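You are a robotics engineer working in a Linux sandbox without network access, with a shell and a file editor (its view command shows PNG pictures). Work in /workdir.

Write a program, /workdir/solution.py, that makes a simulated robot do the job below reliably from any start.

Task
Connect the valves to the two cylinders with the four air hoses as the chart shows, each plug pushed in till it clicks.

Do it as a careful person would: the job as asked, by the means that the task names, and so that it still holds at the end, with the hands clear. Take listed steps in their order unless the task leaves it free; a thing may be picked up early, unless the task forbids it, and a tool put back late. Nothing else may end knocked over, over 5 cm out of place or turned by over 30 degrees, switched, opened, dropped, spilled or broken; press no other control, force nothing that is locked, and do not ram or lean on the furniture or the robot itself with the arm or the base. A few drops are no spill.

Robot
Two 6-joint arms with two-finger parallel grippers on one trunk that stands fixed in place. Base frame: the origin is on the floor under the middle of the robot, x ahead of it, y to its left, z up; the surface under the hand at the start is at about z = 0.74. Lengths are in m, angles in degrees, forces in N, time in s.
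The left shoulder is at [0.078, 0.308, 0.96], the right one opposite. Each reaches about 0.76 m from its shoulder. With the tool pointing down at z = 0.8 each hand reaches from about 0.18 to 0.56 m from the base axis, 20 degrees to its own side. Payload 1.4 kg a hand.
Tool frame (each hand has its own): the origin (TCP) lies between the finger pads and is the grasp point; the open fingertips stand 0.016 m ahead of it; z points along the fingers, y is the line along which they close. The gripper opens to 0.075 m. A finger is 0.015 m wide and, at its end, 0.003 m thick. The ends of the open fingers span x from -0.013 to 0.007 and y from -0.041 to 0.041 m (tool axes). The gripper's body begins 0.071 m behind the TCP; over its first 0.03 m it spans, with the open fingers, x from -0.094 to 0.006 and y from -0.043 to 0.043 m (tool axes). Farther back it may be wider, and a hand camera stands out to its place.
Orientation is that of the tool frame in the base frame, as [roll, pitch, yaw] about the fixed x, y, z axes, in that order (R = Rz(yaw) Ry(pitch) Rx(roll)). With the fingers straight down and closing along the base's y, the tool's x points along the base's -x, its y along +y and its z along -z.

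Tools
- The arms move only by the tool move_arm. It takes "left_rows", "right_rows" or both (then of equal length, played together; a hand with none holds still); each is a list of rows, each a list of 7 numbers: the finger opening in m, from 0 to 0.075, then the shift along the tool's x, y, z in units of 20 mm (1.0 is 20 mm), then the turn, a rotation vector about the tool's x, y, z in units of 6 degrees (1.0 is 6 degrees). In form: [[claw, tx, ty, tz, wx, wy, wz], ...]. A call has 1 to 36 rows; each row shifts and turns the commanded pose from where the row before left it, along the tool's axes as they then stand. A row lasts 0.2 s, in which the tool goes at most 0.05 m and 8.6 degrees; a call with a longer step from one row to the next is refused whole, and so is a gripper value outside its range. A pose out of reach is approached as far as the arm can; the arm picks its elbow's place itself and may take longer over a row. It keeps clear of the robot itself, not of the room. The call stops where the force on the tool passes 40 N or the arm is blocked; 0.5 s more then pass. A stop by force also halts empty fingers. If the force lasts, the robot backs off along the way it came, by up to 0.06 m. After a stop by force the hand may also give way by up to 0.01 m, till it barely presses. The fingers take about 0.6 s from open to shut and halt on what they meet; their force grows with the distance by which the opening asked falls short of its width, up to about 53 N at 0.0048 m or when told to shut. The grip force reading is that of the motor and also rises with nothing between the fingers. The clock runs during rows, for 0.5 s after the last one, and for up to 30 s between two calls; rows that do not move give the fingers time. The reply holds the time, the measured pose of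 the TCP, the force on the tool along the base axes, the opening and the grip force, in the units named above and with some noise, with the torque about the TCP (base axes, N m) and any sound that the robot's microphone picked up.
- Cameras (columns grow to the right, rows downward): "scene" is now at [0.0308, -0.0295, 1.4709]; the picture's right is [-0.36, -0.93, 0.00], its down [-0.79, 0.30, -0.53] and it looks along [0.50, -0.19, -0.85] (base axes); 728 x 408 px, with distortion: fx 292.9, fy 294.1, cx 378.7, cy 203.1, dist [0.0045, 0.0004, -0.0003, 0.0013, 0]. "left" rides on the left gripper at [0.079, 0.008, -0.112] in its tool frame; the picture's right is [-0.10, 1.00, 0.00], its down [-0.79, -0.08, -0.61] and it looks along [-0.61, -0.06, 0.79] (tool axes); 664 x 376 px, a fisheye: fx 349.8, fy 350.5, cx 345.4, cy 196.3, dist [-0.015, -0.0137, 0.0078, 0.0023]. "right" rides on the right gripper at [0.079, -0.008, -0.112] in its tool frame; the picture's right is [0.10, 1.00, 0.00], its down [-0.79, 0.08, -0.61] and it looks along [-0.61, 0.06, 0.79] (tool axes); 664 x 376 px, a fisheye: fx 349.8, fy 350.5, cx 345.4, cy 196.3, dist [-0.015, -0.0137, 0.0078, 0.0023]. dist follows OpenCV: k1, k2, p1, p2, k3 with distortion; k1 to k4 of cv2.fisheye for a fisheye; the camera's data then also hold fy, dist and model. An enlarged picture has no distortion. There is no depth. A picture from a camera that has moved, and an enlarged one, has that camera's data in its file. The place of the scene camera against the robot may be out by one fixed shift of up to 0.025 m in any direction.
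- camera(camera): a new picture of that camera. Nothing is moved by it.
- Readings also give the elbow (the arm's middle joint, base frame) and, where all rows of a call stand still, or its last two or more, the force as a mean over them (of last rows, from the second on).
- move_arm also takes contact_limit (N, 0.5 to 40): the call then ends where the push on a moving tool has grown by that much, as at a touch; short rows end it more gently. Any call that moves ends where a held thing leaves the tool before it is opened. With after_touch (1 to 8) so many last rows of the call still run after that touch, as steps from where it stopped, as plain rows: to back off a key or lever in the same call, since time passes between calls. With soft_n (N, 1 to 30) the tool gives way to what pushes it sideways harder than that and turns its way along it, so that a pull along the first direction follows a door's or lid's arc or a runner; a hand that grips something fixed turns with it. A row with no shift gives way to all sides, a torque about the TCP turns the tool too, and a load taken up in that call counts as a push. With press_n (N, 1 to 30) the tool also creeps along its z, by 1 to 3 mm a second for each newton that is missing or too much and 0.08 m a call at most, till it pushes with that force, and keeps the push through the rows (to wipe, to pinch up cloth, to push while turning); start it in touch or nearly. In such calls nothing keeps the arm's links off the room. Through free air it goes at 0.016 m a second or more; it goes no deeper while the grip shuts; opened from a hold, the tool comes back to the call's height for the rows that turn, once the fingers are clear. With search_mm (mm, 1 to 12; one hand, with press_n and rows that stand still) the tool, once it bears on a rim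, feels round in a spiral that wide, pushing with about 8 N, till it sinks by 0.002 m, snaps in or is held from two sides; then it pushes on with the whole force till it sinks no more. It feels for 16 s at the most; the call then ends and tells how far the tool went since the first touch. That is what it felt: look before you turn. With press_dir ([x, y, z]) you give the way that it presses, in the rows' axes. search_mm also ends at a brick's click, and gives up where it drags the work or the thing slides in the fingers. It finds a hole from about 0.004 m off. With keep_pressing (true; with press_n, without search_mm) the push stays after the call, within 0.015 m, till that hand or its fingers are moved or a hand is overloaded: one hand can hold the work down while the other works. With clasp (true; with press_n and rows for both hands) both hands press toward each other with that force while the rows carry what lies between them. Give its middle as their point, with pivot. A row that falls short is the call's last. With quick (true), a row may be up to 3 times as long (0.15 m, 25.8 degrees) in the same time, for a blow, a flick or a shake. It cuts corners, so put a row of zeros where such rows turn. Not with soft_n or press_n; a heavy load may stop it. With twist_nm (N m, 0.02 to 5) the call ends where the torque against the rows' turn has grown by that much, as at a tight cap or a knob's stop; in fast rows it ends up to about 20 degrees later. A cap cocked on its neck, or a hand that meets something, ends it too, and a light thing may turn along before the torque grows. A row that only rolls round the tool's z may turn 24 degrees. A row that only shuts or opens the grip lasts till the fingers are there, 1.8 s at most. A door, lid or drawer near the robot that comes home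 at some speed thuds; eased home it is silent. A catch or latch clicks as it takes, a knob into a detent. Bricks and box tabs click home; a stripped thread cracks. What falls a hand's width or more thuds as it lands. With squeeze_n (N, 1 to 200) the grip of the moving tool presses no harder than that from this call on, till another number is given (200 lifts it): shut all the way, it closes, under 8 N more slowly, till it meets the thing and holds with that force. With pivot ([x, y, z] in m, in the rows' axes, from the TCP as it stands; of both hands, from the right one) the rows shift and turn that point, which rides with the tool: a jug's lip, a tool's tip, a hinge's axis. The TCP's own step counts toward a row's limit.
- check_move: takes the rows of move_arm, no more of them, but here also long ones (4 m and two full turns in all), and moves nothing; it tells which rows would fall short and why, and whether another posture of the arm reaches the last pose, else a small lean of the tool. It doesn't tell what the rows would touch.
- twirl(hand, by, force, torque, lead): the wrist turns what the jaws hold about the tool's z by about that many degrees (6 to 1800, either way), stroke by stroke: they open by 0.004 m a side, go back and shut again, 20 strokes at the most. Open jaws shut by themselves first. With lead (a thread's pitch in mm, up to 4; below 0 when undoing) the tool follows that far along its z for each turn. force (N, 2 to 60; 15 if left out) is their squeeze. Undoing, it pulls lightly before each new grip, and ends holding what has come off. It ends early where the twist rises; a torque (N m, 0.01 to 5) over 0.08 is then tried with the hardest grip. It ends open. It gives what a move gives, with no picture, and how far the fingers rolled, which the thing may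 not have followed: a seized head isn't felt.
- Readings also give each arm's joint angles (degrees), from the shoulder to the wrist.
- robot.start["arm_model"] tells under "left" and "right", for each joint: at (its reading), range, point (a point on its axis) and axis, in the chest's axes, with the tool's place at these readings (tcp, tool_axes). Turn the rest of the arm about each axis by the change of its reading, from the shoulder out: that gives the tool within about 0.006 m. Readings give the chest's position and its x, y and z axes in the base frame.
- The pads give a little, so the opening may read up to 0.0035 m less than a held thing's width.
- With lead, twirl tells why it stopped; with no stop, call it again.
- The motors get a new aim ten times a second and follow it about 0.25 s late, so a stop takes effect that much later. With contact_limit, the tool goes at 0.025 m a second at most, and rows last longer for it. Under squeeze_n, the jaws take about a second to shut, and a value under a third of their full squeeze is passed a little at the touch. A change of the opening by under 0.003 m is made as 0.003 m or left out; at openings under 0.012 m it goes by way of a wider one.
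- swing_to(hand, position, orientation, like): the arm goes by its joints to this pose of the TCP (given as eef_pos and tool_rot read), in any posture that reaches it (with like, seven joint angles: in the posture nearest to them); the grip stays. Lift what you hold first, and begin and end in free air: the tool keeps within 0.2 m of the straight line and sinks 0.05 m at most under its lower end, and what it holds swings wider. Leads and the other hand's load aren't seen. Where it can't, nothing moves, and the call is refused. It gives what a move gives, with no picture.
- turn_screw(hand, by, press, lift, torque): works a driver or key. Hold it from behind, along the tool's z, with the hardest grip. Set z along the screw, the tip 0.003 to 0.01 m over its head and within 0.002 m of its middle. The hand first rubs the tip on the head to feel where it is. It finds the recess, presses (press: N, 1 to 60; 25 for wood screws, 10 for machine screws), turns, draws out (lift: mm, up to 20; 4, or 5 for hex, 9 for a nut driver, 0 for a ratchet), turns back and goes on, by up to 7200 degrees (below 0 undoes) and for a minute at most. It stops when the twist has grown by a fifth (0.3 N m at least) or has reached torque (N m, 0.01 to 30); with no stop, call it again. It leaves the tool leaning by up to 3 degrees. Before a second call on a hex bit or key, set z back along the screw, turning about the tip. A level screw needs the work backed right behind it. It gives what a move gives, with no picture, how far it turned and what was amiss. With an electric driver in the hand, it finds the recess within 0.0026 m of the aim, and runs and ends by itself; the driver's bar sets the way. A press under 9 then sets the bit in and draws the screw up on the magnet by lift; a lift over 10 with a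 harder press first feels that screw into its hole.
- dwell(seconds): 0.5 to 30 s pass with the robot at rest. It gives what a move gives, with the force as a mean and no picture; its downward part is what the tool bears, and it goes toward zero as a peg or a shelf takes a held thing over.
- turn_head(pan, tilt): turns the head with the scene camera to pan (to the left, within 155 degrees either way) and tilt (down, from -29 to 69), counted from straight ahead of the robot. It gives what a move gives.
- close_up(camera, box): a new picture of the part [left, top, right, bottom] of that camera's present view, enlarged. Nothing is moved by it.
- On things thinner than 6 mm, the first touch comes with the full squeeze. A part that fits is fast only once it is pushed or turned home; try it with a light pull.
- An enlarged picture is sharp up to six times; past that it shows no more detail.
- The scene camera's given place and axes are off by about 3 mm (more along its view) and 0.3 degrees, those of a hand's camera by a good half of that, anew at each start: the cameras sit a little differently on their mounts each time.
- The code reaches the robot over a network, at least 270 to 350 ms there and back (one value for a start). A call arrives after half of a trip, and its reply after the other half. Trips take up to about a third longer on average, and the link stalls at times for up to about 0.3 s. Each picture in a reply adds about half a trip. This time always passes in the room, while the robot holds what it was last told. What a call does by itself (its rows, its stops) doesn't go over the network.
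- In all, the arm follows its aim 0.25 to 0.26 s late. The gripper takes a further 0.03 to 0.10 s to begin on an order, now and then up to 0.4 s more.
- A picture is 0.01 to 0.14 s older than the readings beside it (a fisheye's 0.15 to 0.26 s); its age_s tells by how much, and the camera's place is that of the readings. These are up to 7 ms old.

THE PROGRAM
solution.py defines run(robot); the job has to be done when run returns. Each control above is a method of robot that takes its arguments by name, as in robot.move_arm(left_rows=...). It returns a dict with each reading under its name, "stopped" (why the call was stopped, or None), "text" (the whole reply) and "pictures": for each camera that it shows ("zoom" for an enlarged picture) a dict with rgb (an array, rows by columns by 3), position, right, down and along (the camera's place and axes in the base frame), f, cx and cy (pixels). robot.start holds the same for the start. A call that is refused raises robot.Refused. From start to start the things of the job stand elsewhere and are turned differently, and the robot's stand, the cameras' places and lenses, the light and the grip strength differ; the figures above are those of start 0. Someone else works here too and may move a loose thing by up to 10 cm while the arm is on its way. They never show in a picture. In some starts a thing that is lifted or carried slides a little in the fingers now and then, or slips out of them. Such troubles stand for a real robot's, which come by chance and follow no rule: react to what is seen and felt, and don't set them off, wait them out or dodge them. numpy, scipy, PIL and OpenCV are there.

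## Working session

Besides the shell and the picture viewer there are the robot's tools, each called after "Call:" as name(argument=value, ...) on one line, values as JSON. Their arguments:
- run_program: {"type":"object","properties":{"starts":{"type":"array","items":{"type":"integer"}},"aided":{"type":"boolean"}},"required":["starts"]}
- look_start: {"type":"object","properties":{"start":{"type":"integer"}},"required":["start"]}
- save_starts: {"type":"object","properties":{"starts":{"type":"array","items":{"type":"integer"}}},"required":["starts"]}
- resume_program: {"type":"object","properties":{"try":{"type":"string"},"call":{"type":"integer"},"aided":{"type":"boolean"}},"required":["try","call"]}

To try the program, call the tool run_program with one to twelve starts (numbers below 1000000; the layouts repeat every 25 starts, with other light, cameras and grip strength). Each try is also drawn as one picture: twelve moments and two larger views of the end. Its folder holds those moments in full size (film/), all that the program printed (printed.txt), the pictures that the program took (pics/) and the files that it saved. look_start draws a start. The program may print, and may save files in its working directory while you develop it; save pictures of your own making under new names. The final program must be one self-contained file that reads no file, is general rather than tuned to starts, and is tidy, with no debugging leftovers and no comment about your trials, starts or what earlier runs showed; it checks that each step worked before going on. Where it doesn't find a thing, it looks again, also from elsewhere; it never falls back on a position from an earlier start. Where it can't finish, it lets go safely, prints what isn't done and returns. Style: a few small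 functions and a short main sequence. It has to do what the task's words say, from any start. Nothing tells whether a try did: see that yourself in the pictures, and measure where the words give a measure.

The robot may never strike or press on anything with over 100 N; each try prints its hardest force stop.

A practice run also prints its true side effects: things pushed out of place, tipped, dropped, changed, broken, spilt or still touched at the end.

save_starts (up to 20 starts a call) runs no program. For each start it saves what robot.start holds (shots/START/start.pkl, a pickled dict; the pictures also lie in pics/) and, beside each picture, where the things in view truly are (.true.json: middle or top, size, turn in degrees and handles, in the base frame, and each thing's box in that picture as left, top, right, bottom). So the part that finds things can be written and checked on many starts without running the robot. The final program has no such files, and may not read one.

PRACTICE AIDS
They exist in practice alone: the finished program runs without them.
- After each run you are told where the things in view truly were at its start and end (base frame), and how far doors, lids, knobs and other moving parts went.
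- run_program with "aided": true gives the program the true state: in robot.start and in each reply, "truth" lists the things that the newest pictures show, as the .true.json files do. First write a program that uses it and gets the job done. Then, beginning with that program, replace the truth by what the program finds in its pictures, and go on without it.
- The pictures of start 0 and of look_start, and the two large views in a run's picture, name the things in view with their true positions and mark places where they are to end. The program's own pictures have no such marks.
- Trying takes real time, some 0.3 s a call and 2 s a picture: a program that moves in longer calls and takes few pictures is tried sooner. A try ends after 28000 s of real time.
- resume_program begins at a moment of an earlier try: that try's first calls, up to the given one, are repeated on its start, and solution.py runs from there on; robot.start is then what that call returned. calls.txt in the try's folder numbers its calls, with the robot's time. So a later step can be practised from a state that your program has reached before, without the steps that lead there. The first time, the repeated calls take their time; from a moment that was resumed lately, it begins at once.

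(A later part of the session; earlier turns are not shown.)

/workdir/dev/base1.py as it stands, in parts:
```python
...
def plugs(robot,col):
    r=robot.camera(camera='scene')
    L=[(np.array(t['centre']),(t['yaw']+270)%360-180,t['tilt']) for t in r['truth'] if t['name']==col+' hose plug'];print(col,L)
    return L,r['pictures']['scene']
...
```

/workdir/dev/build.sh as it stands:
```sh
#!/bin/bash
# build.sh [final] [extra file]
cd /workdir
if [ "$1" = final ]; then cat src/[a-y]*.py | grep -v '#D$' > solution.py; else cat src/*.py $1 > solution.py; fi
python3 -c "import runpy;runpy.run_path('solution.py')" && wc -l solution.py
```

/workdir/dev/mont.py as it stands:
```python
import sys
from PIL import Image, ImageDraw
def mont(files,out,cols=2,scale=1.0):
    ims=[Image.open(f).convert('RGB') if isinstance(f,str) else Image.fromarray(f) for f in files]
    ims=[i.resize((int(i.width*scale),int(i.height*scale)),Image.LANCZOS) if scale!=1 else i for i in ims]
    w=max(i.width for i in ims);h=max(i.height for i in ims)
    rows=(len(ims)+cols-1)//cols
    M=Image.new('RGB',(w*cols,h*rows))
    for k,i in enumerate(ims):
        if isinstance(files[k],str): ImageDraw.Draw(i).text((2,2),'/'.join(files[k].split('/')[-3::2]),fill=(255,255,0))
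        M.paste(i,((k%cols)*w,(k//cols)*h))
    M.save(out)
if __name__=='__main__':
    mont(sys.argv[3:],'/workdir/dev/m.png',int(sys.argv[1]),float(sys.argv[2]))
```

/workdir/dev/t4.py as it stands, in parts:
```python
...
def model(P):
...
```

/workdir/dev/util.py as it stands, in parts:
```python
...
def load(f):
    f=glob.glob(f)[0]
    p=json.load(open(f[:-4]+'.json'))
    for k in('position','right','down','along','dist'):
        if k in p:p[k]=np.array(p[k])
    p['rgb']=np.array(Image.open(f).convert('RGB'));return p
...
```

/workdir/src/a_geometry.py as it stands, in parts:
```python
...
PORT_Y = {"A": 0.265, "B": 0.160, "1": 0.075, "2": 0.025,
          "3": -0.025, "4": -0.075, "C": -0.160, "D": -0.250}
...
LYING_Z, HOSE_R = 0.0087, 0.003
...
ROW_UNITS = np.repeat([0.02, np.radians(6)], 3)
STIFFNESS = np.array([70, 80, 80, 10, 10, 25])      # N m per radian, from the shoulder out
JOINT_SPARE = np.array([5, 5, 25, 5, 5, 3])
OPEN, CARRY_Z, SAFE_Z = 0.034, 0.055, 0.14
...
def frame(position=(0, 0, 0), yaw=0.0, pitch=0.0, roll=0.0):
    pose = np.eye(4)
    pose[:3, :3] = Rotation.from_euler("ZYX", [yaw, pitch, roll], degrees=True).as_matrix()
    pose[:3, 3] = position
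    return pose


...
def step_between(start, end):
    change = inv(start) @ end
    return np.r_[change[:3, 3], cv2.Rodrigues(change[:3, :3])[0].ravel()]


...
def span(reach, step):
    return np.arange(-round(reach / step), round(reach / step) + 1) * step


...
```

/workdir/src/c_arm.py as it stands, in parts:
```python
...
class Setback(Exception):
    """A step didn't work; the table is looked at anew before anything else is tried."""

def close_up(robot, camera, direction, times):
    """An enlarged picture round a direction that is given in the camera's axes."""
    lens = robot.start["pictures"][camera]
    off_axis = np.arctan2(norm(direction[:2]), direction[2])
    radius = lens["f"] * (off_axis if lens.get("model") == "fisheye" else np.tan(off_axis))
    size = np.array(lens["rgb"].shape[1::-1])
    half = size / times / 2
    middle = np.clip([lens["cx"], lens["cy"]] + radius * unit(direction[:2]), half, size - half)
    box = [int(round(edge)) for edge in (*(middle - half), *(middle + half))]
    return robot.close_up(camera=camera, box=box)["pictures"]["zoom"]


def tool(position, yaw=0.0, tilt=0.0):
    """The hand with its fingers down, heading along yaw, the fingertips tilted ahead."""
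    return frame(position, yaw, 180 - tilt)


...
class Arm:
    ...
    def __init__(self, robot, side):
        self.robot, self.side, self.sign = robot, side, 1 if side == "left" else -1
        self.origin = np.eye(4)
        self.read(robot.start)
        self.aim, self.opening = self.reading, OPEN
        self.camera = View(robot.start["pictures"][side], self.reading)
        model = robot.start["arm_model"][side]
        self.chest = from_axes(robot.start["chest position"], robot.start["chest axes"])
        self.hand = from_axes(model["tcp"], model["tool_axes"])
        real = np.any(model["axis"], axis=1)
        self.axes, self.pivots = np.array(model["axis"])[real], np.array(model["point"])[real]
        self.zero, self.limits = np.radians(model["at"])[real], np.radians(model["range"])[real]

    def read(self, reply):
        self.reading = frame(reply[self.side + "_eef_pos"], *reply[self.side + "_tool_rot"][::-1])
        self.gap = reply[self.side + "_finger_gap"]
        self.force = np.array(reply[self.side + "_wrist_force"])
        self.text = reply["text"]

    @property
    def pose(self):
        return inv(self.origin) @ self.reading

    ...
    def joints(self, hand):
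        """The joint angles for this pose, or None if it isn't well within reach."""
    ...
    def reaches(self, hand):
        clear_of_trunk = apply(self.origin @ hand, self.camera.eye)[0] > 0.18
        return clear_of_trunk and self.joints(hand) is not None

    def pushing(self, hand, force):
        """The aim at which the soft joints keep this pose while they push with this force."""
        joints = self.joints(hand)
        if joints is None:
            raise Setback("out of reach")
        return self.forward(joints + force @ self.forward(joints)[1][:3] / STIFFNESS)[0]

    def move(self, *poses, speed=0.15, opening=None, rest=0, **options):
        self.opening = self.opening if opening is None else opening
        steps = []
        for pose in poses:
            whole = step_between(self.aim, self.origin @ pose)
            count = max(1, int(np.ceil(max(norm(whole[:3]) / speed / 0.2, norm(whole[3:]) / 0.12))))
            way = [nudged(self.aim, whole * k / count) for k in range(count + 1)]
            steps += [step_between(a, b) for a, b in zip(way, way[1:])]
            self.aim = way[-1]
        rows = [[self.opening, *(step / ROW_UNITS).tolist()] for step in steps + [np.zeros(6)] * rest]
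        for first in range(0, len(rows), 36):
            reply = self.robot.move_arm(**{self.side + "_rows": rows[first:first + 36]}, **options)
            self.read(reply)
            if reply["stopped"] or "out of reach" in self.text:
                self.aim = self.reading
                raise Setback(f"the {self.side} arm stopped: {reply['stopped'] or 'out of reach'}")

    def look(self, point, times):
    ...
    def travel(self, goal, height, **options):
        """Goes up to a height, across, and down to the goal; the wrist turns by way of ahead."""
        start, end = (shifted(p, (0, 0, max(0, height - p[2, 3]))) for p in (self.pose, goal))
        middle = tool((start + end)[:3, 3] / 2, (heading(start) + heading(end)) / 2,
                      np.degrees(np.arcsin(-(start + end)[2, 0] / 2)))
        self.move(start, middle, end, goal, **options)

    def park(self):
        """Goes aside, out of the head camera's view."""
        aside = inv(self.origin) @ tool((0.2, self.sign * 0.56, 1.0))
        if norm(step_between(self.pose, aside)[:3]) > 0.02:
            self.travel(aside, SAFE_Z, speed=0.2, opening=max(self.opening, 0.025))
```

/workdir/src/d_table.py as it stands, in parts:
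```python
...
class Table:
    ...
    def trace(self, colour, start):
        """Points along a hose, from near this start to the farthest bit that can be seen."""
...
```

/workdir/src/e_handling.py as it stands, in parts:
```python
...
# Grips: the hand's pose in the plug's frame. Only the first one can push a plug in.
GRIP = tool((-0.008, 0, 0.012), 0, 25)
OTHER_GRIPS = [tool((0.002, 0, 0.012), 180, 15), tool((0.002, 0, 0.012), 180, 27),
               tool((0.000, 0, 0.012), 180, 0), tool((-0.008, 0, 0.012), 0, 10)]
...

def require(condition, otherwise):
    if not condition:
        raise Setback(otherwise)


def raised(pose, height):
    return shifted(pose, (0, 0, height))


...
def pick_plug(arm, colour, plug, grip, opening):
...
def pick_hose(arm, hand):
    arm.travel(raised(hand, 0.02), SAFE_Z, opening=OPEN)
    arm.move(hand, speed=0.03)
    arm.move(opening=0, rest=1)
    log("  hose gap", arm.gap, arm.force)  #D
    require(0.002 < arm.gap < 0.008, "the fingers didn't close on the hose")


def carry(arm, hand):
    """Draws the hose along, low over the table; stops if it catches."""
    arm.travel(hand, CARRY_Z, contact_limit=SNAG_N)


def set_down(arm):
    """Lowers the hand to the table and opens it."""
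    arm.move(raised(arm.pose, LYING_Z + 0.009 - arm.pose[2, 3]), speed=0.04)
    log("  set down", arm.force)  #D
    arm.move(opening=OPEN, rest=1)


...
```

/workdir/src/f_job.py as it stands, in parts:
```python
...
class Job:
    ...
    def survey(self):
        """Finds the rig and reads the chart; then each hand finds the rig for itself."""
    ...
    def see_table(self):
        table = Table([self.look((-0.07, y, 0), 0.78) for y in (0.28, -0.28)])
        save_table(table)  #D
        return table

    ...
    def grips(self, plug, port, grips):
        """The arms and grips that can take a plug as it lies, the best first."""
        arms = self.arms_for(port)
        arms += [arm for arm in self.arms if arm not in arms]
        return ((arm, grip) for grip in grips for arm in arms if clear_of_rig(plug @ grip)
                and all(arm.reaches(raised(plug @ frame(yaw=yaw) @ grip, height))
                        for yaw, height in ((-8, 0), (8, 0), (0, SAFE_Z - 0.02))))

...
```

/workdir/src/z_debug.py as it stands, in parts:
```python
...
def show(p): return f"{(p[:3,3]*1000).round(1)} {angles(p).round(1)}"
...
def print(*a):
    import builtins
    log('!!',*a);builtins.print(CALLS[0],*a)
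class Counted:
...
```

```bash
cd /workdir && python3 - <<'E'
s=open('src/c_arm.py').read()
s=s.replace('''        self.origin = np.eye(4)
        self.read(robot.start)''','''        self.origin, self.clicks = np.eye(4), 0
        self.read(robot.start)''')
s=s.replace('''        self.force = np.array(reply[self.side + "_wrist_force"])
        self.text = reply["text"]
''','''        self.force = np.array(reply[self.side + "_wrist_force"])  #D
        self.clicks += bool(re.search("heard:.*(snap|click)", reply["text"]))
''')
s=s.replace('''    def move(self, *poses, speed=0.15, opening=None, rest=0, **options):
''','''    def move(self, *poses, speed=0.15, opening=None, rest=0, may_stop=False, **options):
        """Goes through these poses, and tells whether it got to the end."""
''')
s=s.replace('''            if reply["stopped"] or "out of reach" in self.text:
                self.aim = self.reading
                raise Setback(f"the {self.side} arm stopped: {reply['stopped'] or 'out of reach'}")
''','''            if reply["stopped"] or "out of reach" in reply["text"]:
                self.aim = self.reading
                require(may_stop, f"the {self.side} arm: {reply['stopped'] or 'out of reach'}")
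                return False
        return True
''')
s=s.replace('''def close_up(robot''','''def require(condition, otherwise):
    if not condition:
        raise Setback(otherwise)


def close_up(robot''')
s=s.replace('''        if joints is None:
            raise Setback("out of reach")
''','''        require(joints is not None, f"the {self.side} arm can't reach the port")
''')
open('src/c_arm.py','w').write(s)
s=open('src/e_handling.py').read()
s=s.replace('''def require(condition, otherwise):
    if not condition:
        raise Setback(otherwise)


''','')
open('src/e_handling.py','w').write(s)
E
cat > dev/x3.py <<'E'
def resumed(robot):
    for c in ('left','right','scene'): robot.start['pictures'].update(robot.camera(camera=c)['pictures'])
    if 'arm_model' not in robot.start: robot.start['arm_model']=MODEL
    job=Job(Counted(robot));job.survey();return job
def run(robot):
    job=resumed(robot);arm=job.arms[1]
    JOINT_SPARE[2]=5
    for x,y,h in ((0.294,-0.371,-70),(0.28,-0.33,-70),(0.27,-0.30,-85),(0.30,-0.33,-30),(0.27,-0.31,-50),(0.26,-0.31,-70),(0.29,-0.31,0),(0.29,-0.15,0),(0.29,0,0),(0.27,-0.31,0)):
        w=step_between(arm.aim,frame((x,y,0.749),h)@GRIP)
        t=robot.check_move(right_rows=[[0.03,*(w/ROW_UNITS).tolist()]])['text']
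        j=arm.joints(inv(arm.origin)@frame((x,y,0.749),h)@GRIP)
        print(x,y,h,None if j is None else np.degrees(j[2]).round(),t[:130])
    yp=PORT_Y['4'];s=-1
    def arc(l,T,z): 
        R=l/np.radians(T);return frame((-0.036-R*np.sin(np.radians(T)),yp+s*R*(1-np.cos(np.radians(T))),z),s*(180-T))
    table=job.see_table()
    path=table.trace('red',(-0.04,yp,0))[::-1];along=np.r_[0,norm(np.diff(path,axis=0),axis=1).cumsum()]
    ahead,here,behind=interp1d(along,path,axis=0)(0.04+span(0.01,0.01))
    hold=frame(here,np.degrees(np.arctan2(*(ahead-behind)[1::-1])));l=along[-1]-0.04;print(show(hold),l)
    grip=tool((0,0,0.015),180,5)
    pick_hose(arm,hold@grip)
    arm.move(raised(arm.pose,0.03),arc(0.95*l,50,0.06)@grip,arc(0.9*l,115,0.07)@grip,contact_limit=8,may_stop=True);print(show(arm.pose),arm.force)
    robot.camera(camera='scene');robot.camera(camera='right')
    arm.move(arc(0.9*l,115,0.02)@grip,speed=0.04);arm.move(opening=OPEN,rest=1);arm.park()
    for T,sl in ((135,1.0),(150,1.0),(165,1.0)):
        table=job.see_table();p=table.plugs['red'];print([show(q) for q in p])
        pick_plug(arm,'red',p[0],GRIP,OPEN)
        P=arc(0.367*sl,T,LYING_Z);print('lay',show(P))
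        carry(arm,raised(P@GRIP,0.02));set_down(arm);arm.park()
    table=job.see_table();p=table.plugs['red'];print([show(q) for q in p])
E
python3 - <<'E'
import pickle,json,numpy as np
m=pickle.load(open('/workdir/shots/21/start.pkl','rb'))['arm_model']
open('/workdir/dev/model.py','w').write('MODEL='+json.dumps(m,default=lambda a:a.tolist())+'\n')
E
cat dev/model.py dev/x3.py > dev/x.py; dev/build.sh dev/x.py; sed -n '129,133p' runs/024_start21/calls.txt
```

```text
129 294.1 s move_arm
130 295.8 s move_arm
131 299.6 s move_arm
132 299.9 s close_up
133 300.4 s close_up
Traceback (most recent call last):
  File "<string>", line 1, in <module>
    import runpy;runpy.run_path('solution.py')
                 ~~~~~~~~~~~~~~^^^^^^^^^^^^^^^
  File "<frozen runpy>", line 294, in run_path
  File "<frozen runpy>", line 98, in _run_module_code
  File "<frozen runpy>", line 88, in _run_code
  File "solution.py", line 953, in <module>
    MODEL={"left": {"at": [-29.27, 5.62, 0.0, 87.56, 86.38, 90.64, -28.93], "range": [[-148.0, 173.0], [-88.0, 118.0], [0.0, 0.0], [2.0, 175.0], [-88.0, 88.0], [2.0, 178.0], [-118.0, 118.0]], "point": [[0.06, 0.3, -0.0409], [0.0775, 0.3098, 0.0], [0.0775, 0.3098, 0.0], [0.1, 0.3224, 0.2627], [0.3163, 0.4437, 0.309], [0.3512, 0.4633, 0.2353], [0.3168, 0.4444, 0.1997]], "axis": [[0.0, 0.0, -1.0], [-0.489, 0.8723, 0.0], [0.0, 0.0, 0.0], [-0.489, 0.8723, 0.0], [-0.489, 0.8723, 0.0], [0.8723, 0.489, 0.0076], [-0.0011, -0.0135, 0.9999]], "slides": [false, false, false, false, false, false, false], "tcp": [0.273, 0.4459, 0.0687], "tool_axes": [[-1.0, -0.006, -0.0012], [-0.006, 0.9999, 0.0135], [0.0011, 0.0135, -0.9999]]}, "right": {"at": [-37.21, 4.3, 0.0, 98.45, 76.83, 90.64, -37.11], "range": [[-148.0, 173.0], [-88.0, 118.0], [0.0, 0.0], [2.0, 175.0], [-88.0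, 88.0], [2.0, 178.0], [-118.0, 118.0]], "point": [[0.06, -0.3, -0.0409], [0.0759, -0.3121, 0.0], [0.0759, -0.3121, 0.0], [0.0917, -0.3241, 0.2633], [0.2926, -0.4766, 0.2677], [0.3244, -0.5008, 0.194], [0.2929, -0.4774, 0.1584]], "axis": [[0.0, 0.0, 1.0], [0.6048, 0.7964, 0.0], [0.0, 0.0, 0.0], [0.6048, 0.7964, 0.0], [0.6048, 0.7964, 0.0], [-0.7964, 0.6048, -0.0073], [-0.001, -0.0134, -0.9999]], "slides": [false, false, false, false, false, false, false], "tcp": [0.2488, -0.4791, 0.0275], "tool_axes": [[-1.0, 0.0018, 0.001], [0.0018, 0.9999, -0.0134], [-0.001, -0.0134, -0.9999]]}}
                                                                                                                                                                                                                                                                                                                                                                                                                                                                                                                                                                     ^^^^^
NameError: name 'false' is not defined. Did you mean: 'False'?
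```

Call:
resume_program(try="024_start21", call=131)

```text
start 21: the program crashed; ended at 300 s after 0 calls; force stops 0; side effects: black hose b on the floor; picture: runs/025_start21/film.png
truly, at the start (base frame, m): blue air hose middle [0.555, 0.345, 0.744]; blue hose plug middle [0.395, 0.258, 0.749], turned 142.0 degrees; blue hose plug middle [0.737, 0.329, 0.749], turned -118.0 degrees; black air hose middle [0.604, -0.348, 0.744]; black hose plug middle [0.433, -0.286, 0.749], turned 47.0 degrees; black hose plug middle [0.782, -0.306, 0.749], turned -53.0 degrees; yellow air hose middle [0.549, 0.432, 0.744]; yellow hose plug middle [0.382, 0.359, 0.749], turned 137.0 degrees; yellow hose plug middle [0.728, 0.4, 0.749], turned -123.0 degrees; red air hose middle [0.508, -0.408, 0.744]; red hose plug middle [0.358, -0.305, 0.749], turned 32.0 degrees; red hose plug middle [0.69, -0.412, 0.749], turned -68.0 degrees
truly, at the end (base frame, m): blue air hose middle [0.555, 0.345, 0.744]; blue hose plug middle [0.395, 0.258, 0.749], turned 142.0 degrees; blue hose plug middle [0.737, 0.329, 0.749], turned -118.0 degrees; black air hose middle [0.204, 0.102, 0.043]; black hose plug middle [0.067, 0.197, 0.055], turned 21.0 degrees; black hose plug middle [0.368, 0.146, 0.011], turned -45.0 degrees; yellow air hose middle [0.549, 0.432, 0.744]; yellow hose plug middle [0.382, 0.359, 0.749], turned 137.0 degrees; yellow hose plug middle [0.728, 0.4, 0.749], turned -123.0 degrees; red air hose middle [0.297, -0.151, 0.732]; red hose plug middle [0.467, -0.115, 0.782], turned -90.0 degrees; red hose plug middle [0.212, -0.206, 0.595], turned 155.0 degrees
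y>", line 203, in _run_module_as_main
  File "<frozen runpy>", line 88, in _run_code
          ~~~~~~~~~~~~~~^^^^^^^^^^^^^^^
  File "<frozen runpy>", line 294, in run_path
  File "<frozen runpy>", line 98, in _run_module_code
  File "<frozen runpy>", line 88, in _run_code
  File "solution.py", line 953, in <module>
    MODEL={"left": {"at": [-29.27, 5.62, 0.0, 87.56, 86.38, 90.64, -28.93], "range": [[-148.0, 173.0], [-88.0, 118.0], [0.0, 0.0], [2.0, 175.0], [-88.0, 88.0], [2.0, 178.0], [-118.0, 118.0]], "point": [[0.06, 0.3, -0.0409], [0.0775, 0.3098, 0.0], [0.0775, 0.3098, 0.0], [0.1, 0.3224, 0.2627], [0.3163, 0.4437, 0.309], [0.3512, 0.4633, 0.2353], [0.3168, 0.4444, 0.1997]], "axis": [[0.0, 0.0, -1.0], [-0.489, 0.8723, 0.0], [0.0, 0.0, 0.0], [-0.489, 0.8723, 0.0], [-0.489, 0.8723, 0.0], [0.8723, 0.489, 0.0076], [-0.0011, -0.0135, 0.9999]], "slides": [false, false, false, false, false, false, false], "tcp": [0.273, 0.4459, 0.0687], "tool_axes": [[-1.0, -0.006, -0.0012], [-0.006, 0.9999, 0.0135], [0.0011, 0.0135, -0.9999]]}, "right": {"at": [-37.21, 4.3, 0.0, 98.45, 76.83, 90.64, -37.11], "range": [[-148.0, 173.0], [-88.0, 118.0], [0.0, 0.0], [2.0, 175.0], [-88.0, 88.0], [2.0, 178.0], [-118.0, 118.0]], "point": [[0.06, -0.3, -0.0409], [0.0759, -0.3121, 0.0], [0.0759, -0.3121, 0.0], [0.0917, -0.3241, 0.2633], [0.2926, -0.4766, 0.2677], [0.3244, -0.5008, 0.194], [0.2929, -0.4774, 0.1584]], "axis": [[0.0, 0.0, 1.0], [0.6048, 0.7964, 0.0], [0.0, 0.0, 0.0], [0.6048, 0.7964, 0.0], [0.6048, 0.7964, 0.0], [-0.7964, 0.6048, -0.0073], [-0.001, -0.0134, -0.9999]], "slides": [false, false, false, false, false, false, false], "tcp": [0.2488, -0.4791, 0.0275], "tool_axes": [[-1.0, 0.0018, 0.001], [0.0018, 0.9999, -0.0134], [-0.001, -0.0134, -0.9999]]}}
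                                                                                                                                                                                                                                                                                                                                                                                                                                                                                                                                                                     ^^^^^
NameError: name 'false' is not defined. Did you mean: 'False'?
```

```bash
cd /workdir && sed -i 's/false/False/g; s/], "/],\n"/g' dev/model.py && cat dev/model.py dev/x3.py > dev/x.py; dev/build.sh dev/x.py
```

```text
995 solution.py
```

Call:
resume_program(try="024_start21", call=131)

```text
start 21: the program crashed; ended at 365 s after 36 calls; force stops 0; side effects: black hose b on the floor; picture: runs/026_start21/film.png
truly, at the start (base frame, m): blue air hose middle [0.555, 0.345, 0.744]; blue hose plug middle [0.395, 0.258, 0.749], turned 142.0 degrees; blue hose plug middle [0.737, 0.329, 0.749], turned -118.0 degrees; black air hose middle [0.604, -0.348, 0.744]; black hose plug middle [0.433, -0.286, 0.749], turned 47.0 degrees; black hose plug middle [0.782, -0.306, 0.749], turned -53.0 degrees; yellow air hose middle [0.549, 0.432, 0.744]; yellow hose plug middle [0.382, 0.359, 0.749], turned 137.0 degrees; yellow hose plug middle [0.728, 0.4, 0.749], turned -123.0 degrees; red air hose middle [0.508, -0.408, 0.744]; red hose plug middle [0.358, -0.305, 0.749], turned 32.0 degrees; red hose plug middle [0.69, -0.412, 0.749], turned -68.0 degrees
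truly, at the end (base frame, m): blue air hose middle [0.555, 0.345, 0.744]; blue hose plug middle [0.395, 0.258, 0.749], turned 142.0 degrees; blue hose plug middle [0.737, 0.329, 0.749], turned -118.0 degrees; black air hose middle [0.204, 0.102, 0.043]; black hose plug middle [0.067, 0.197, 0.055], turned 21.0 degrees; black hose plug middle [0.368, 0.146, 0.011], turned -45.0 degrees; yellow air hose middle [0.549, 0.432, 0.744]; yellow hose plug middle [0.382, 0.359, 0.749], turned 137.0 degrees; yellow hose plug middle [0.728, 0.4, 0.749], turned -123.0 degrees; red air hose middle [0.299, -0.15, 0.735]; red hose plug middle [0.467, -0.115, 0.782], turned -89.0 degrees; red hose plug middle [0.22, -0.198, 0.595], turned 163.0 degrees
10 0.294 -0.371 -70 150.0 every row is in reach
10 0.28 -0.33 -70 153.0 every row is in reach
10 0.27 -0.3 -85 149.0 every row is in reach
10 0.3 -0.33 -30 157.0 right hand would fall short: row 1 (row 1: the arm would meet the robot's body; short by 0.041 m and 5.0 degrees; no clear posture
10 0.27 -0.31 -50 159.0 right hand would fall short: row 1 (row 1: the arm would meet the robot's body; short by 0.049 m and 8.0 degrees; no clear posture
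10 0.26 -0.31 -70 156.0 every row is in reach
10 0.29 -0.31 0 161.0 right hand would fall short: row 1 (row 1: the arm would meet the robot's body; short by 0.051 m and 3.0 degrees; no clear posture
10 0.29 -0.15 0 148.0 right hand would fall short: row 1 (row 1: the arm would meet the robot's body; short by 0.209 m and 11.0 degrees; no clear postur
10 0.29 0 0 117.0 right hand would fall short: row 1 (row 1: the arm would meet the robot's body; short by 0.349 m and 14.0 degrees; no clear postur
10 0.27 -0.31 0 166.0 right hand would fall short: row 1 (row 1: the arm would meet the robot's body; short by 0.051 m and 3.0 degrees; no clear posture
12 [-177. -106.    3.] [-169.6    0.     0. ] 0.13967469007066619
16 [ -90.7 -161.6   84.7] [ -65.2    5.1 -179.2] [ 1.2  0.2 -1.8]
21 []
Traceback (most recent call last):
  File "solution.py", line 992, in run
    pick_plug(arm,'red',p[0],GRIP,OPEN)
                        ~^^^
IndexError: list index out of range
```

```bash
cd /workdir; ls runs/026_start21/pics | tail -12; python3 dev/mont.py 2 1 $(ls runs/026_start21/pics/*scene.png | tail -1) $(ls runs/026_start21/pics/*right.png | tail -1) $(ls runs/026_start21/film/* | tail -5 | head -4); cat runs/026_start21/log.txt | tail -8 | cut -c1-200
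```

```text
186_zoom.json
186_zoom.png
187_zoom.json
187_zoom.png
192_scene.json
192_scene.png
193_right.json
193_right.png
197_zoom.json
197_zoom.png
198_zoom.json
198_zoom.png
 10 !! 0.29 -0.31 0 161.0 right hand would fall short: row 1 (row 1: the arm would meet the robot's body; short by 0.051 m and 3.0 degrees; no clear posture
 10 !! 0.29 -0.15 0 148.0 right hand would fall short: row 1 (row 1: the arm would meet the robot's body; short by 0.209 m and 11.0 degrees; no clear postur
 10 !! 0.29 0 0 117.0 right hand would fall short: row 1 (row 1: the arm would meet the robot's body; short by 0.349 m and 14.0 degrees; no clear postur
 10 !! 0.27 -0.31 0 166.0 right hand would fall short: row 1 (row 1: the arm would meet the robot's body; short by 0.051 m and 3.0 degrees; no clear posture
 12 !! [-177. -106.    3.] [-169.6    0.     0. ] 0.13967469007066619
 15   hose gap 0.0038 [-0.1  0.9 -0.6]
 16 !! [ -90.7 -161.6   84.7] [ -65.2    5.1 -179.2] [ 1.2  0.2 -1.8]
 21 !! []
```

View /workdir/dev/m.png

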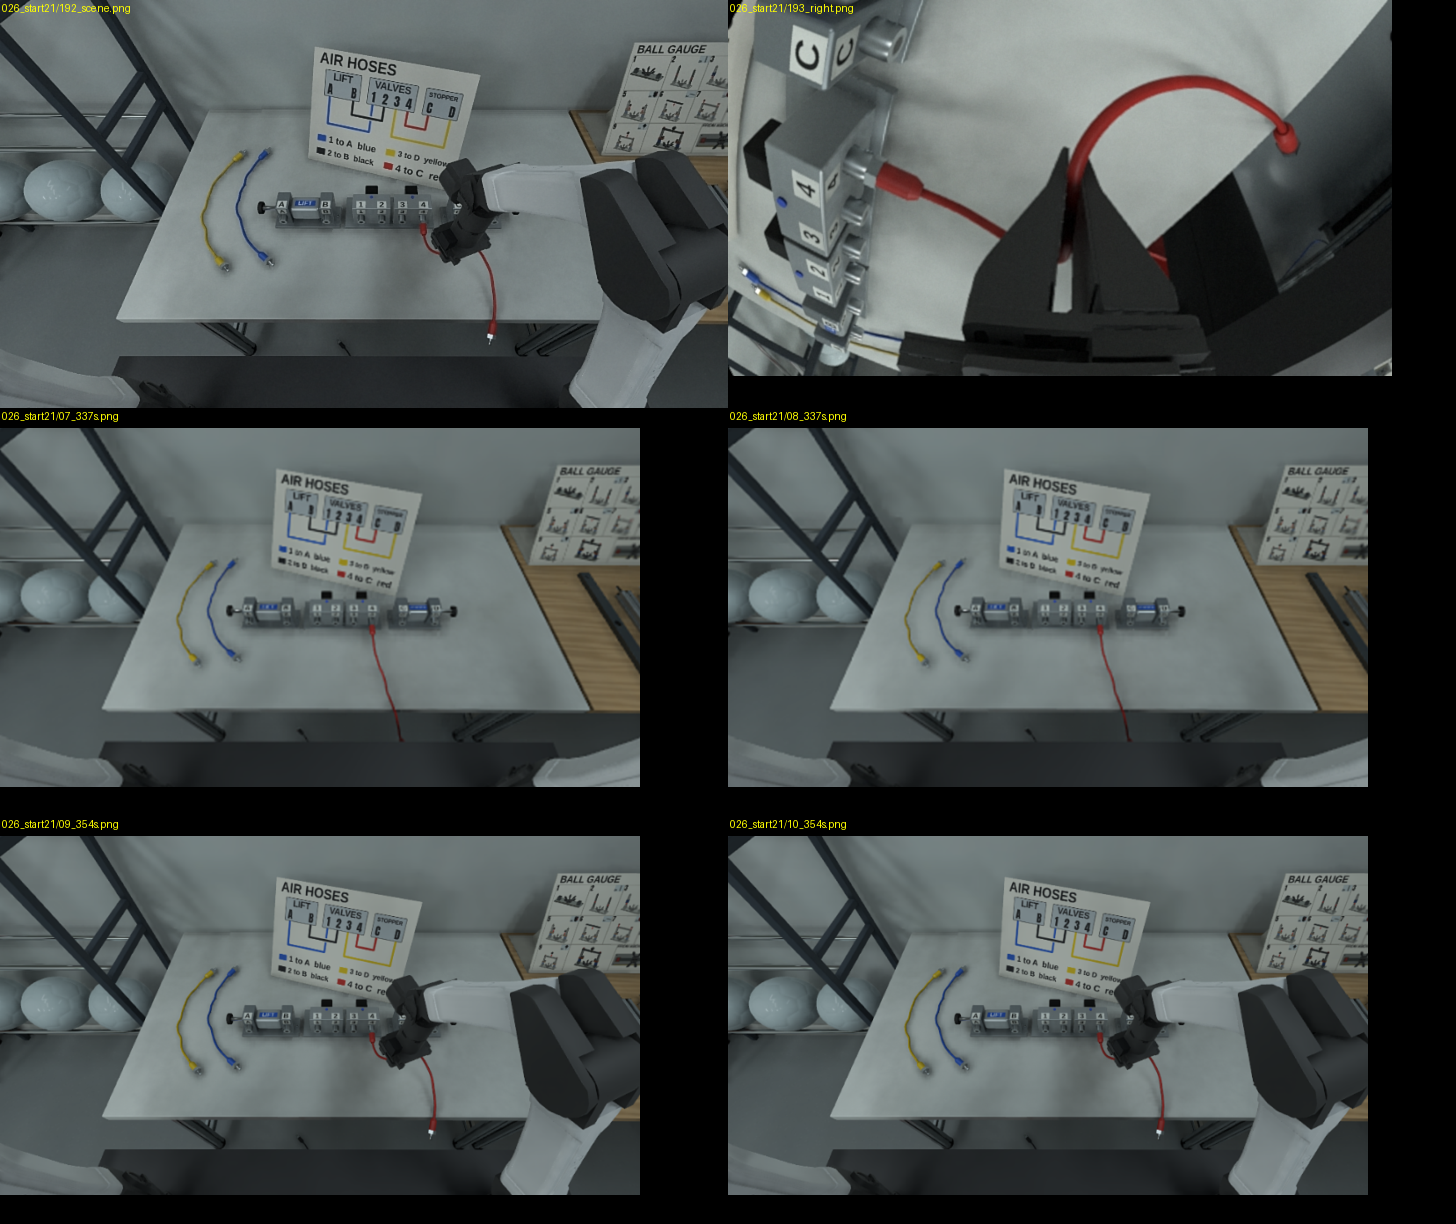

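```bash
cd /workdir && sed -i 's/JOINT_SPARE = np.array(\[5, 5, 25/JOINT_SPARE = np.array([5, 5, 17/' src/a_geometry.py && sed -i 's/self.camera.eye)\[0\] > 0.18/self.camera.eye)[0] > 0.20/' src/c_arm.py && sed -i 's/^GRIP = tool((-0.008/GRIP = tool((-0.011/' src/e_handling.py && cat > dev/shim.py <<'E'
def resumed(robot):
    for c in ('left','right','scene'): robot.start['pictures'].update(robot.camera(camera=c)['pictures'])
    job=Job(Counted(robot));job.survey();return job
E
cat > dev/x3.py <<'E'
def run(robot):
    print('arm_model' in robot.start)
    if 'arm_model' not in robot.start: robot.start['arm_model']=MODEL
    job=resumed(robot);arm=job.arms[1]
    yp=PORT_Y['4'];s=-1
    table=job.see_table()
    path=table.trace('red',(-0.04,yp,0));here=path[np.abs(path[:,0]+0.17).argmin()]
    z=0.020
    arm.travel(tool((here[0],here[1]-s*0.025,z),0,0),SAFE_Z,opening=0.012)
    print(show(arm.pose),arm.force)
    arm.move(tool((-0.13,yp+s*0.14,z),s*20,0),tool((-0.08,yp+s*0.26,z),s*20,0),contact_limit=8,may_stop=True);print(show(arm.pose),arm.force)
    robot.camera(camera='right')
    arm.park()
    for x,y,h in ((-0.13,0.27,45),(-0.10,0.29,30),(-0.15,0.28,100),(-0.08,0.24,15)):
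        table=job.see_table();p=table.plugs['red'];print([show(q) for q in p])
        a,grip=next(job.grips(p[0],'C',[GRIP,*OTHER_GRIPS]));print(show(grip))
        pick_plug(arm,'red',p[0],grip,OPEN)
        P=next(P for P in (frame((x,yp+s*y,LYING_Z),s*hh) for hh in range(h,170,5)) if arm.reaches(P@grip));print('lay',show(P))
        carry(arm,raised(P@grip,0.02));set_down(arm);arm.park()
    table=job.see_table();p=table.plugs['red'];print([show(q) for q in p])
E
cat dev/model.py dev/shim.py dev/x3.py > dev/x.py; dev/build.sh dev/x.py
```

```text
988 solution.py
```

Call:
resume_program(try="024_start21", call=131)

```text
start 21: the program crashed; ended at 358 s after 21 calls; force stops 0; side effects: black hose b on the floor; picture: runs/027_start21/film.png
truly, at the start (base frame, m): blue air hose middle [0.555, 0.345, 0.744]; blue hose plug middle [0.395, 0.258, 0.749], turned 142.0 degrees; blue hose plug middle [0.737, 0.329, 0.749], turned -118.0 degrees; black air hose middle [0.604, -0.348, 0.744]; black hose plug middle [0.433, -0.286, 0.749], turned 47.0 degrees; black hose plug middle [0.782, -0.306, 0.749], turned -53.0 degrees; yellow air hose middle [0.549, 0.432, 0.744]; yellow hose plug middle [0.382, 0.359, 0.749], turned 137.0 degrees; yellow hose plug middle [0.728, 0.4, 0.749], turned -123.0 degrees; red air hose middle [0.508, -0.408, 0.744]; red hose plug middle [0.358, -0.305, 0.749], turned 32.0 degrees; red hose plug middle [0.69, -0.412, 0.749], turned -68.0 degrees
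truly, at the end (base frame, m): blue air hose middle [0.555, 0.345, 0.744]; blue hose plug middle [0.395, 0.258, 0.749], turned 142.0 degrees; blue hose plug middle [0.737, 0.329, 0.749], turned -118.0 degrees; black air hose middle [0.204, 0.102, 0.043]; black hose plug middle [0.067, 0.197, 0.055], turned 21.0 degrees; black hose plug middle [0.368, 0.146, 0.011], turned -45.0 degrees; yellow air hose middle [0.549, 0.432, 0.744]; yellow hose plug middle [0.382, 0.359, 0.749], turned 137.0 degrees; yellow hose plug middle [0.728, 0.4, 0.749], turned -123.0 degrees; red air hose middle [0.297, -0.163, 0.734]; red hose plug middle [0.466, -0.116, 0.782], turned -88.0 degrees; red hose plug middle [0.202, -0.213, 0.599], turned 142.0 degrees
0 True
13 [-172.4  -81.5   23.1] [179.8  -0.  179.4] [-1.8  0.2  0.7]
14 [ -80.9 -334.7   19.8] [159.9   0.1 179.7] [-0.8  0.8  0.4]
17 []
Traceback (most recent call last):
  File "solution.py", line 984, in run
    a,grip=next(job.grips(p[0],'C',[GRIP,*OTHER_GRIPS]));print(show(grip))
                          ~^^^
IndexError: list index out of range
```

```bash
cd /workdir; python3 dev/mont.py 2 0.6 runs/027_start21/table* $(ls runs/027_start21/pics/*right.png | tail -1); grep -E "gap|down|>>" runs/027_start21/log.txt | cut -c1-200
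```

```text
(no output)
```

View /workdir/dev/m.png

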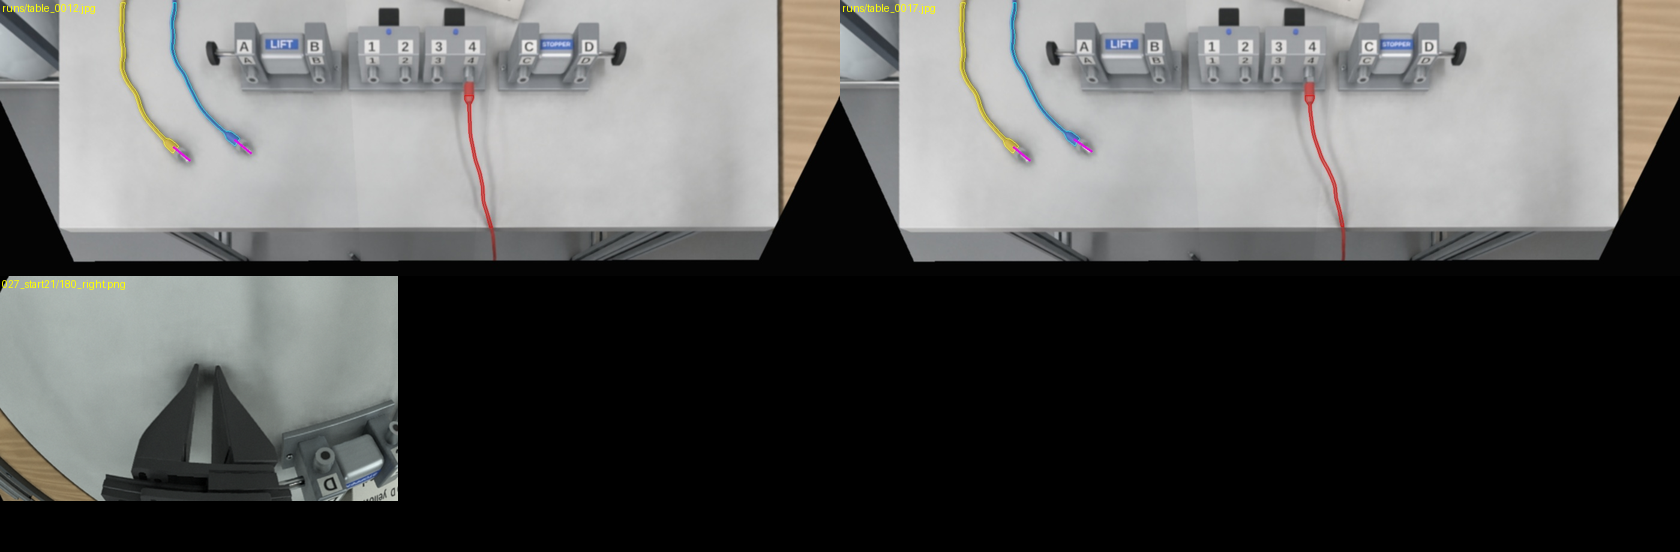

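```bash
cd /workdir && ls runs/027_start21/film; python3 - <<'E'
import sys,glob;sys.path.insert(0,'dev')
from mont import mont
from PIL import Image;import numpy as np
fs=sorted(glob.glob('runs/027_start21/film/*'))[7:11]
mont([np.array(Image.open(f).convert('RGB').crop((250,100,560,340)).resize((620,480))) for f in fs],'dev/m.png',4,0.7)
E
```

```text
00_296s.png
01_296s.png
02_301s.png
03_301s.png
04_303s.png
05_303s.png
06_320s.png
07_320s.png
08_342s.png
09_342s.png
10_358s.png
11_358s.png
```

View /workdir/dev/m.png

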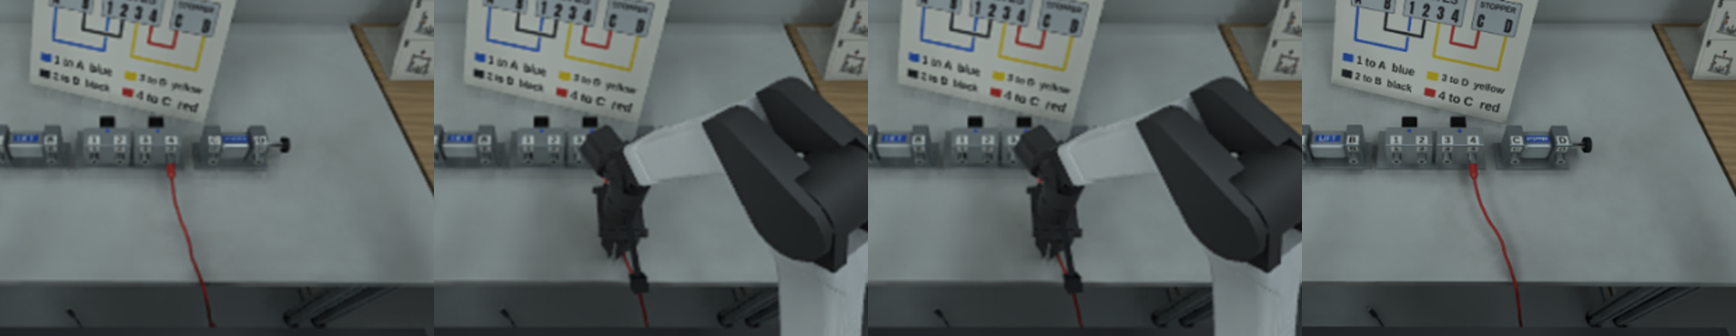

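```bash
cd /workdir && cat > dev/shim.py <<'E'
def resumed(robot,rig=None,origins=None):
    for c in ('left','right','scene'): robot.start['pictures'].update(robot.camera(camera=c)['pictures'])
    job=Job(Counted(robot))
    if rig is None: job.survey()
    else:
        job.head=robot.start['pictures']['scene'];job.rig=rig
        for a,o in zip(job.arms,origins): a.origin=o
    return job
E
cat > dev/x3.py <<'E'
def run(robot):
    job=resumed(robot,frame((0.4656,-0.0328,0.742),-0.2),[frame((0.478,-0.04,0.735)),frame((0.476,-0.041,0.741))]);arm=job.arms[1]
    yp=PORT_Y['4'];s=-1
    here=(-0.165,-0.103)
    lean=frame(roll=s*20)
    def H(x,y,z,yaw): return frame((x,y,z),yaw)@lean@tool((0,0,0),0,10)
    arm.travel(H(*here,0.035,0),SAFE_Z,opening=0.034)
    print(arm.move(H(*here,0.005,0),speed=0.01,contact_limit=4,may_stop=True),show(arm.pose),arm.force)
    z=arm.pose[2,3]+0.002
    for P in (H(-0.16,yp+s*0.09,z,-s*10),H(-0.13,yp+s*0.17,z,-s*20),H(-0.08,yp+s*0.27,z,-s*20)):
        arm.move(P,contact_limit=8,may_stop=True);print(show(arm.pose),arm.force)
        robot.camera(camera='right');robot.camera(camera='scene')
    arm.park()
    for x,y,h in ((-0.13,0.27,45),(-0.10,0.29,30),(-0.08,0.24,15)):
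        table=job.see_table();p=table.plugs['red'];print([show(q) for q in p])
        if not p: return
        a,grip=next(job.grips(p[0],'C',[GRIP,*OTHER_GRIPS]));print(show(grip))
        pick_plug(arm,'red',p[0],grip,OPEN)
        P=next(P for P in (frame((x,yp+s*y,LYING_Z),s*hh) for hh in range(h,170,5)) if arm.reaches(P@grip));print('lay',show(P))
        carry(arm,raised(P@grip,0.02));set_down(arm);arm.park()
    table=job.see_table();p=table.plugs['red'];print([show(q) for q in p])
E
cat dev/shim.py dev/x3.py > dev/x.py; dev/build.sh dev/x.py
```

```text
981 solution.py
```

Call:
resume_program(try="024_start21", call=131)

```text
start 21: the program ran to its end; ended at 395 s after 56 calls; force stops 0; side effects: black hose b on the floor; picture: runs/028_start21/film.png
truly, at the start (base frame, m): blue air hose middle [0.555, 0.345, 0.744]; blue hose plug middle [0.395, 0.258, 0.749], turned 142.0 degrees; blue hose plug middle [0.737, 0.329, 0.749], turned -118.0 degrees; black air hose middle [0.604, -0.348, 0.744]; black hose plug middle [0.433, -0.286, 0.749], turned 47.0 degrees; black hose plug middle [0.782, -0.306, 0.749], turned -53.0 degrees; yellow air hose middle [0.549, 0.432, 0.744]; yellow hose plug middle [0.382, 0.359, 0.749], turned 137.0 degrees; yellow hose plug middle [0.728, 0.4, 0.749], turned -123.0 degrees; red air hose middle [0.508, -0.408, 0.744]; red hose plug middle [0.358, -0.305, 0.749], turned 32.0 degrees; red hose plug middle [0.69, -0.412, 0.749], turned -68.0 degrees
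truly, at the end (base frame, m): blue air hose middle [0.555, 0.345, 0.744]; blue hose plug middle [0.395, 0.258, 0.749], turned 142.0 degrees; blue hose plug middle [0.737, 0.329, 0.749], turned -118.0 degrees; black air hose middle [0.205, 0.102, 0.043]; black hose plug middle [0.067, 0.197, 0.055], turned 21.0 degrees; black hose plug middle [0.368, 0.146, 0.011], turned -45.0 degrees; yellow air hose middle [0.549, 0.432, 0.744]; yellow hose plug middle [0.382, 0.359, 0.749], turned 137.0 degrees; yellow hose plug middle [0.728, 0.4, 0.749], turned -123.0 degrees; red air hose middle [0.356, -0.231, 0.758]; red hose plug middle [0.466, -0.116, 0.782], turned -89.0 degrees; red hose plug middle [0.386, -0.398, 0.75], turned -138.0 degrees
2 False [-165.7 -103.3   22.7] [-176.7    9.3 -160. ] [0.6 0.6 1.6]
3 [-152.1 -155.9   23.9] [-166.6   11.7 -161.1] [ 2.1  2.4 -1.1]
4 [-115.5 -227.4   23.9] [-155.5   13.5 -162.5] [ 0.7  4.5 -0.3]
5 [-102.  -280.3   20.2] [-155.    10.7 -165.2] [-0.4  0.6  1.1]
8 ['[-162.7 -364.7    8.7] [-75.   0.   0.]']
8 [-11.   0.  12.] [180.  25. 180.]
15 lay [-130.  -345.     8.7] [-45.   0.   0.]
21 ['[-137.  -358.8    8.7] [-60.   0.   0.]']
21 [-11.   0.  12.] [180.  25. 180.]
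28 lay [-100.  -365.     8.7] [-30.   0.   0.]
34 ['[-104.4 -367.7    8.7] [-55.   0.   0.]']
34 [-11.   0.  12.] [180.  25. 180.]
41 lay [ -80.  -315.     8.7] [-15.   0.   0.]
47 ['[ -96.4 -351.9    8.7] [-50.   0.   0.]']
```

```bash
cd /workdir; python3 dev/mont.py 3 0.8 $(ls runs/028_start21/pics/*right.png | tail -3) $(ls runs/028_start21/pics/*scene.png | tail -3); cp dev/m.png dev/m2.png;  python3 dev/mont.py 2 0.5 runs/028_start21/table*; grep -E "gap|down|>>" runs/028_start21/log.txt | cut -c1-200
```

```text
  2      >> ["stopped in row 11 (right hand): the force on the tool changed by as much as was asked; the commanded pose now lies on the row's line, as far along as the tool got"] [-1.0, -0.6, 0.1] [0.
  5      >> ["stopped in row 3 (right hand): the force on the tool changed by as much as was asked; the commanded pose now lies on the row's line, as far along as the tool got"] [0.0, -0.3, -1.0] [-0.
 14   down [-0.1  1.3 -0.6] [-0.7 -1.7  0.1] [-0.2 -0.7  0.8]
 15   gap 0.0144
 17   set down [-0.8  0.5  0.3]
 27   down [0.2 1.4 0.3] [-0.6 -1.5 -0.2] [-0.4 -0.3 -0.6]
 28   gap 0.0144
 30   set down [-0.2  0.2  1.1]
 40   down [2.  0.5 0.6] [-0.6 -1.8 -0.5] [-0.9 -0.5  1. ]
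 41   gap 0.0144
 43   set down [ 1.2 -0.1 -0.3]
```

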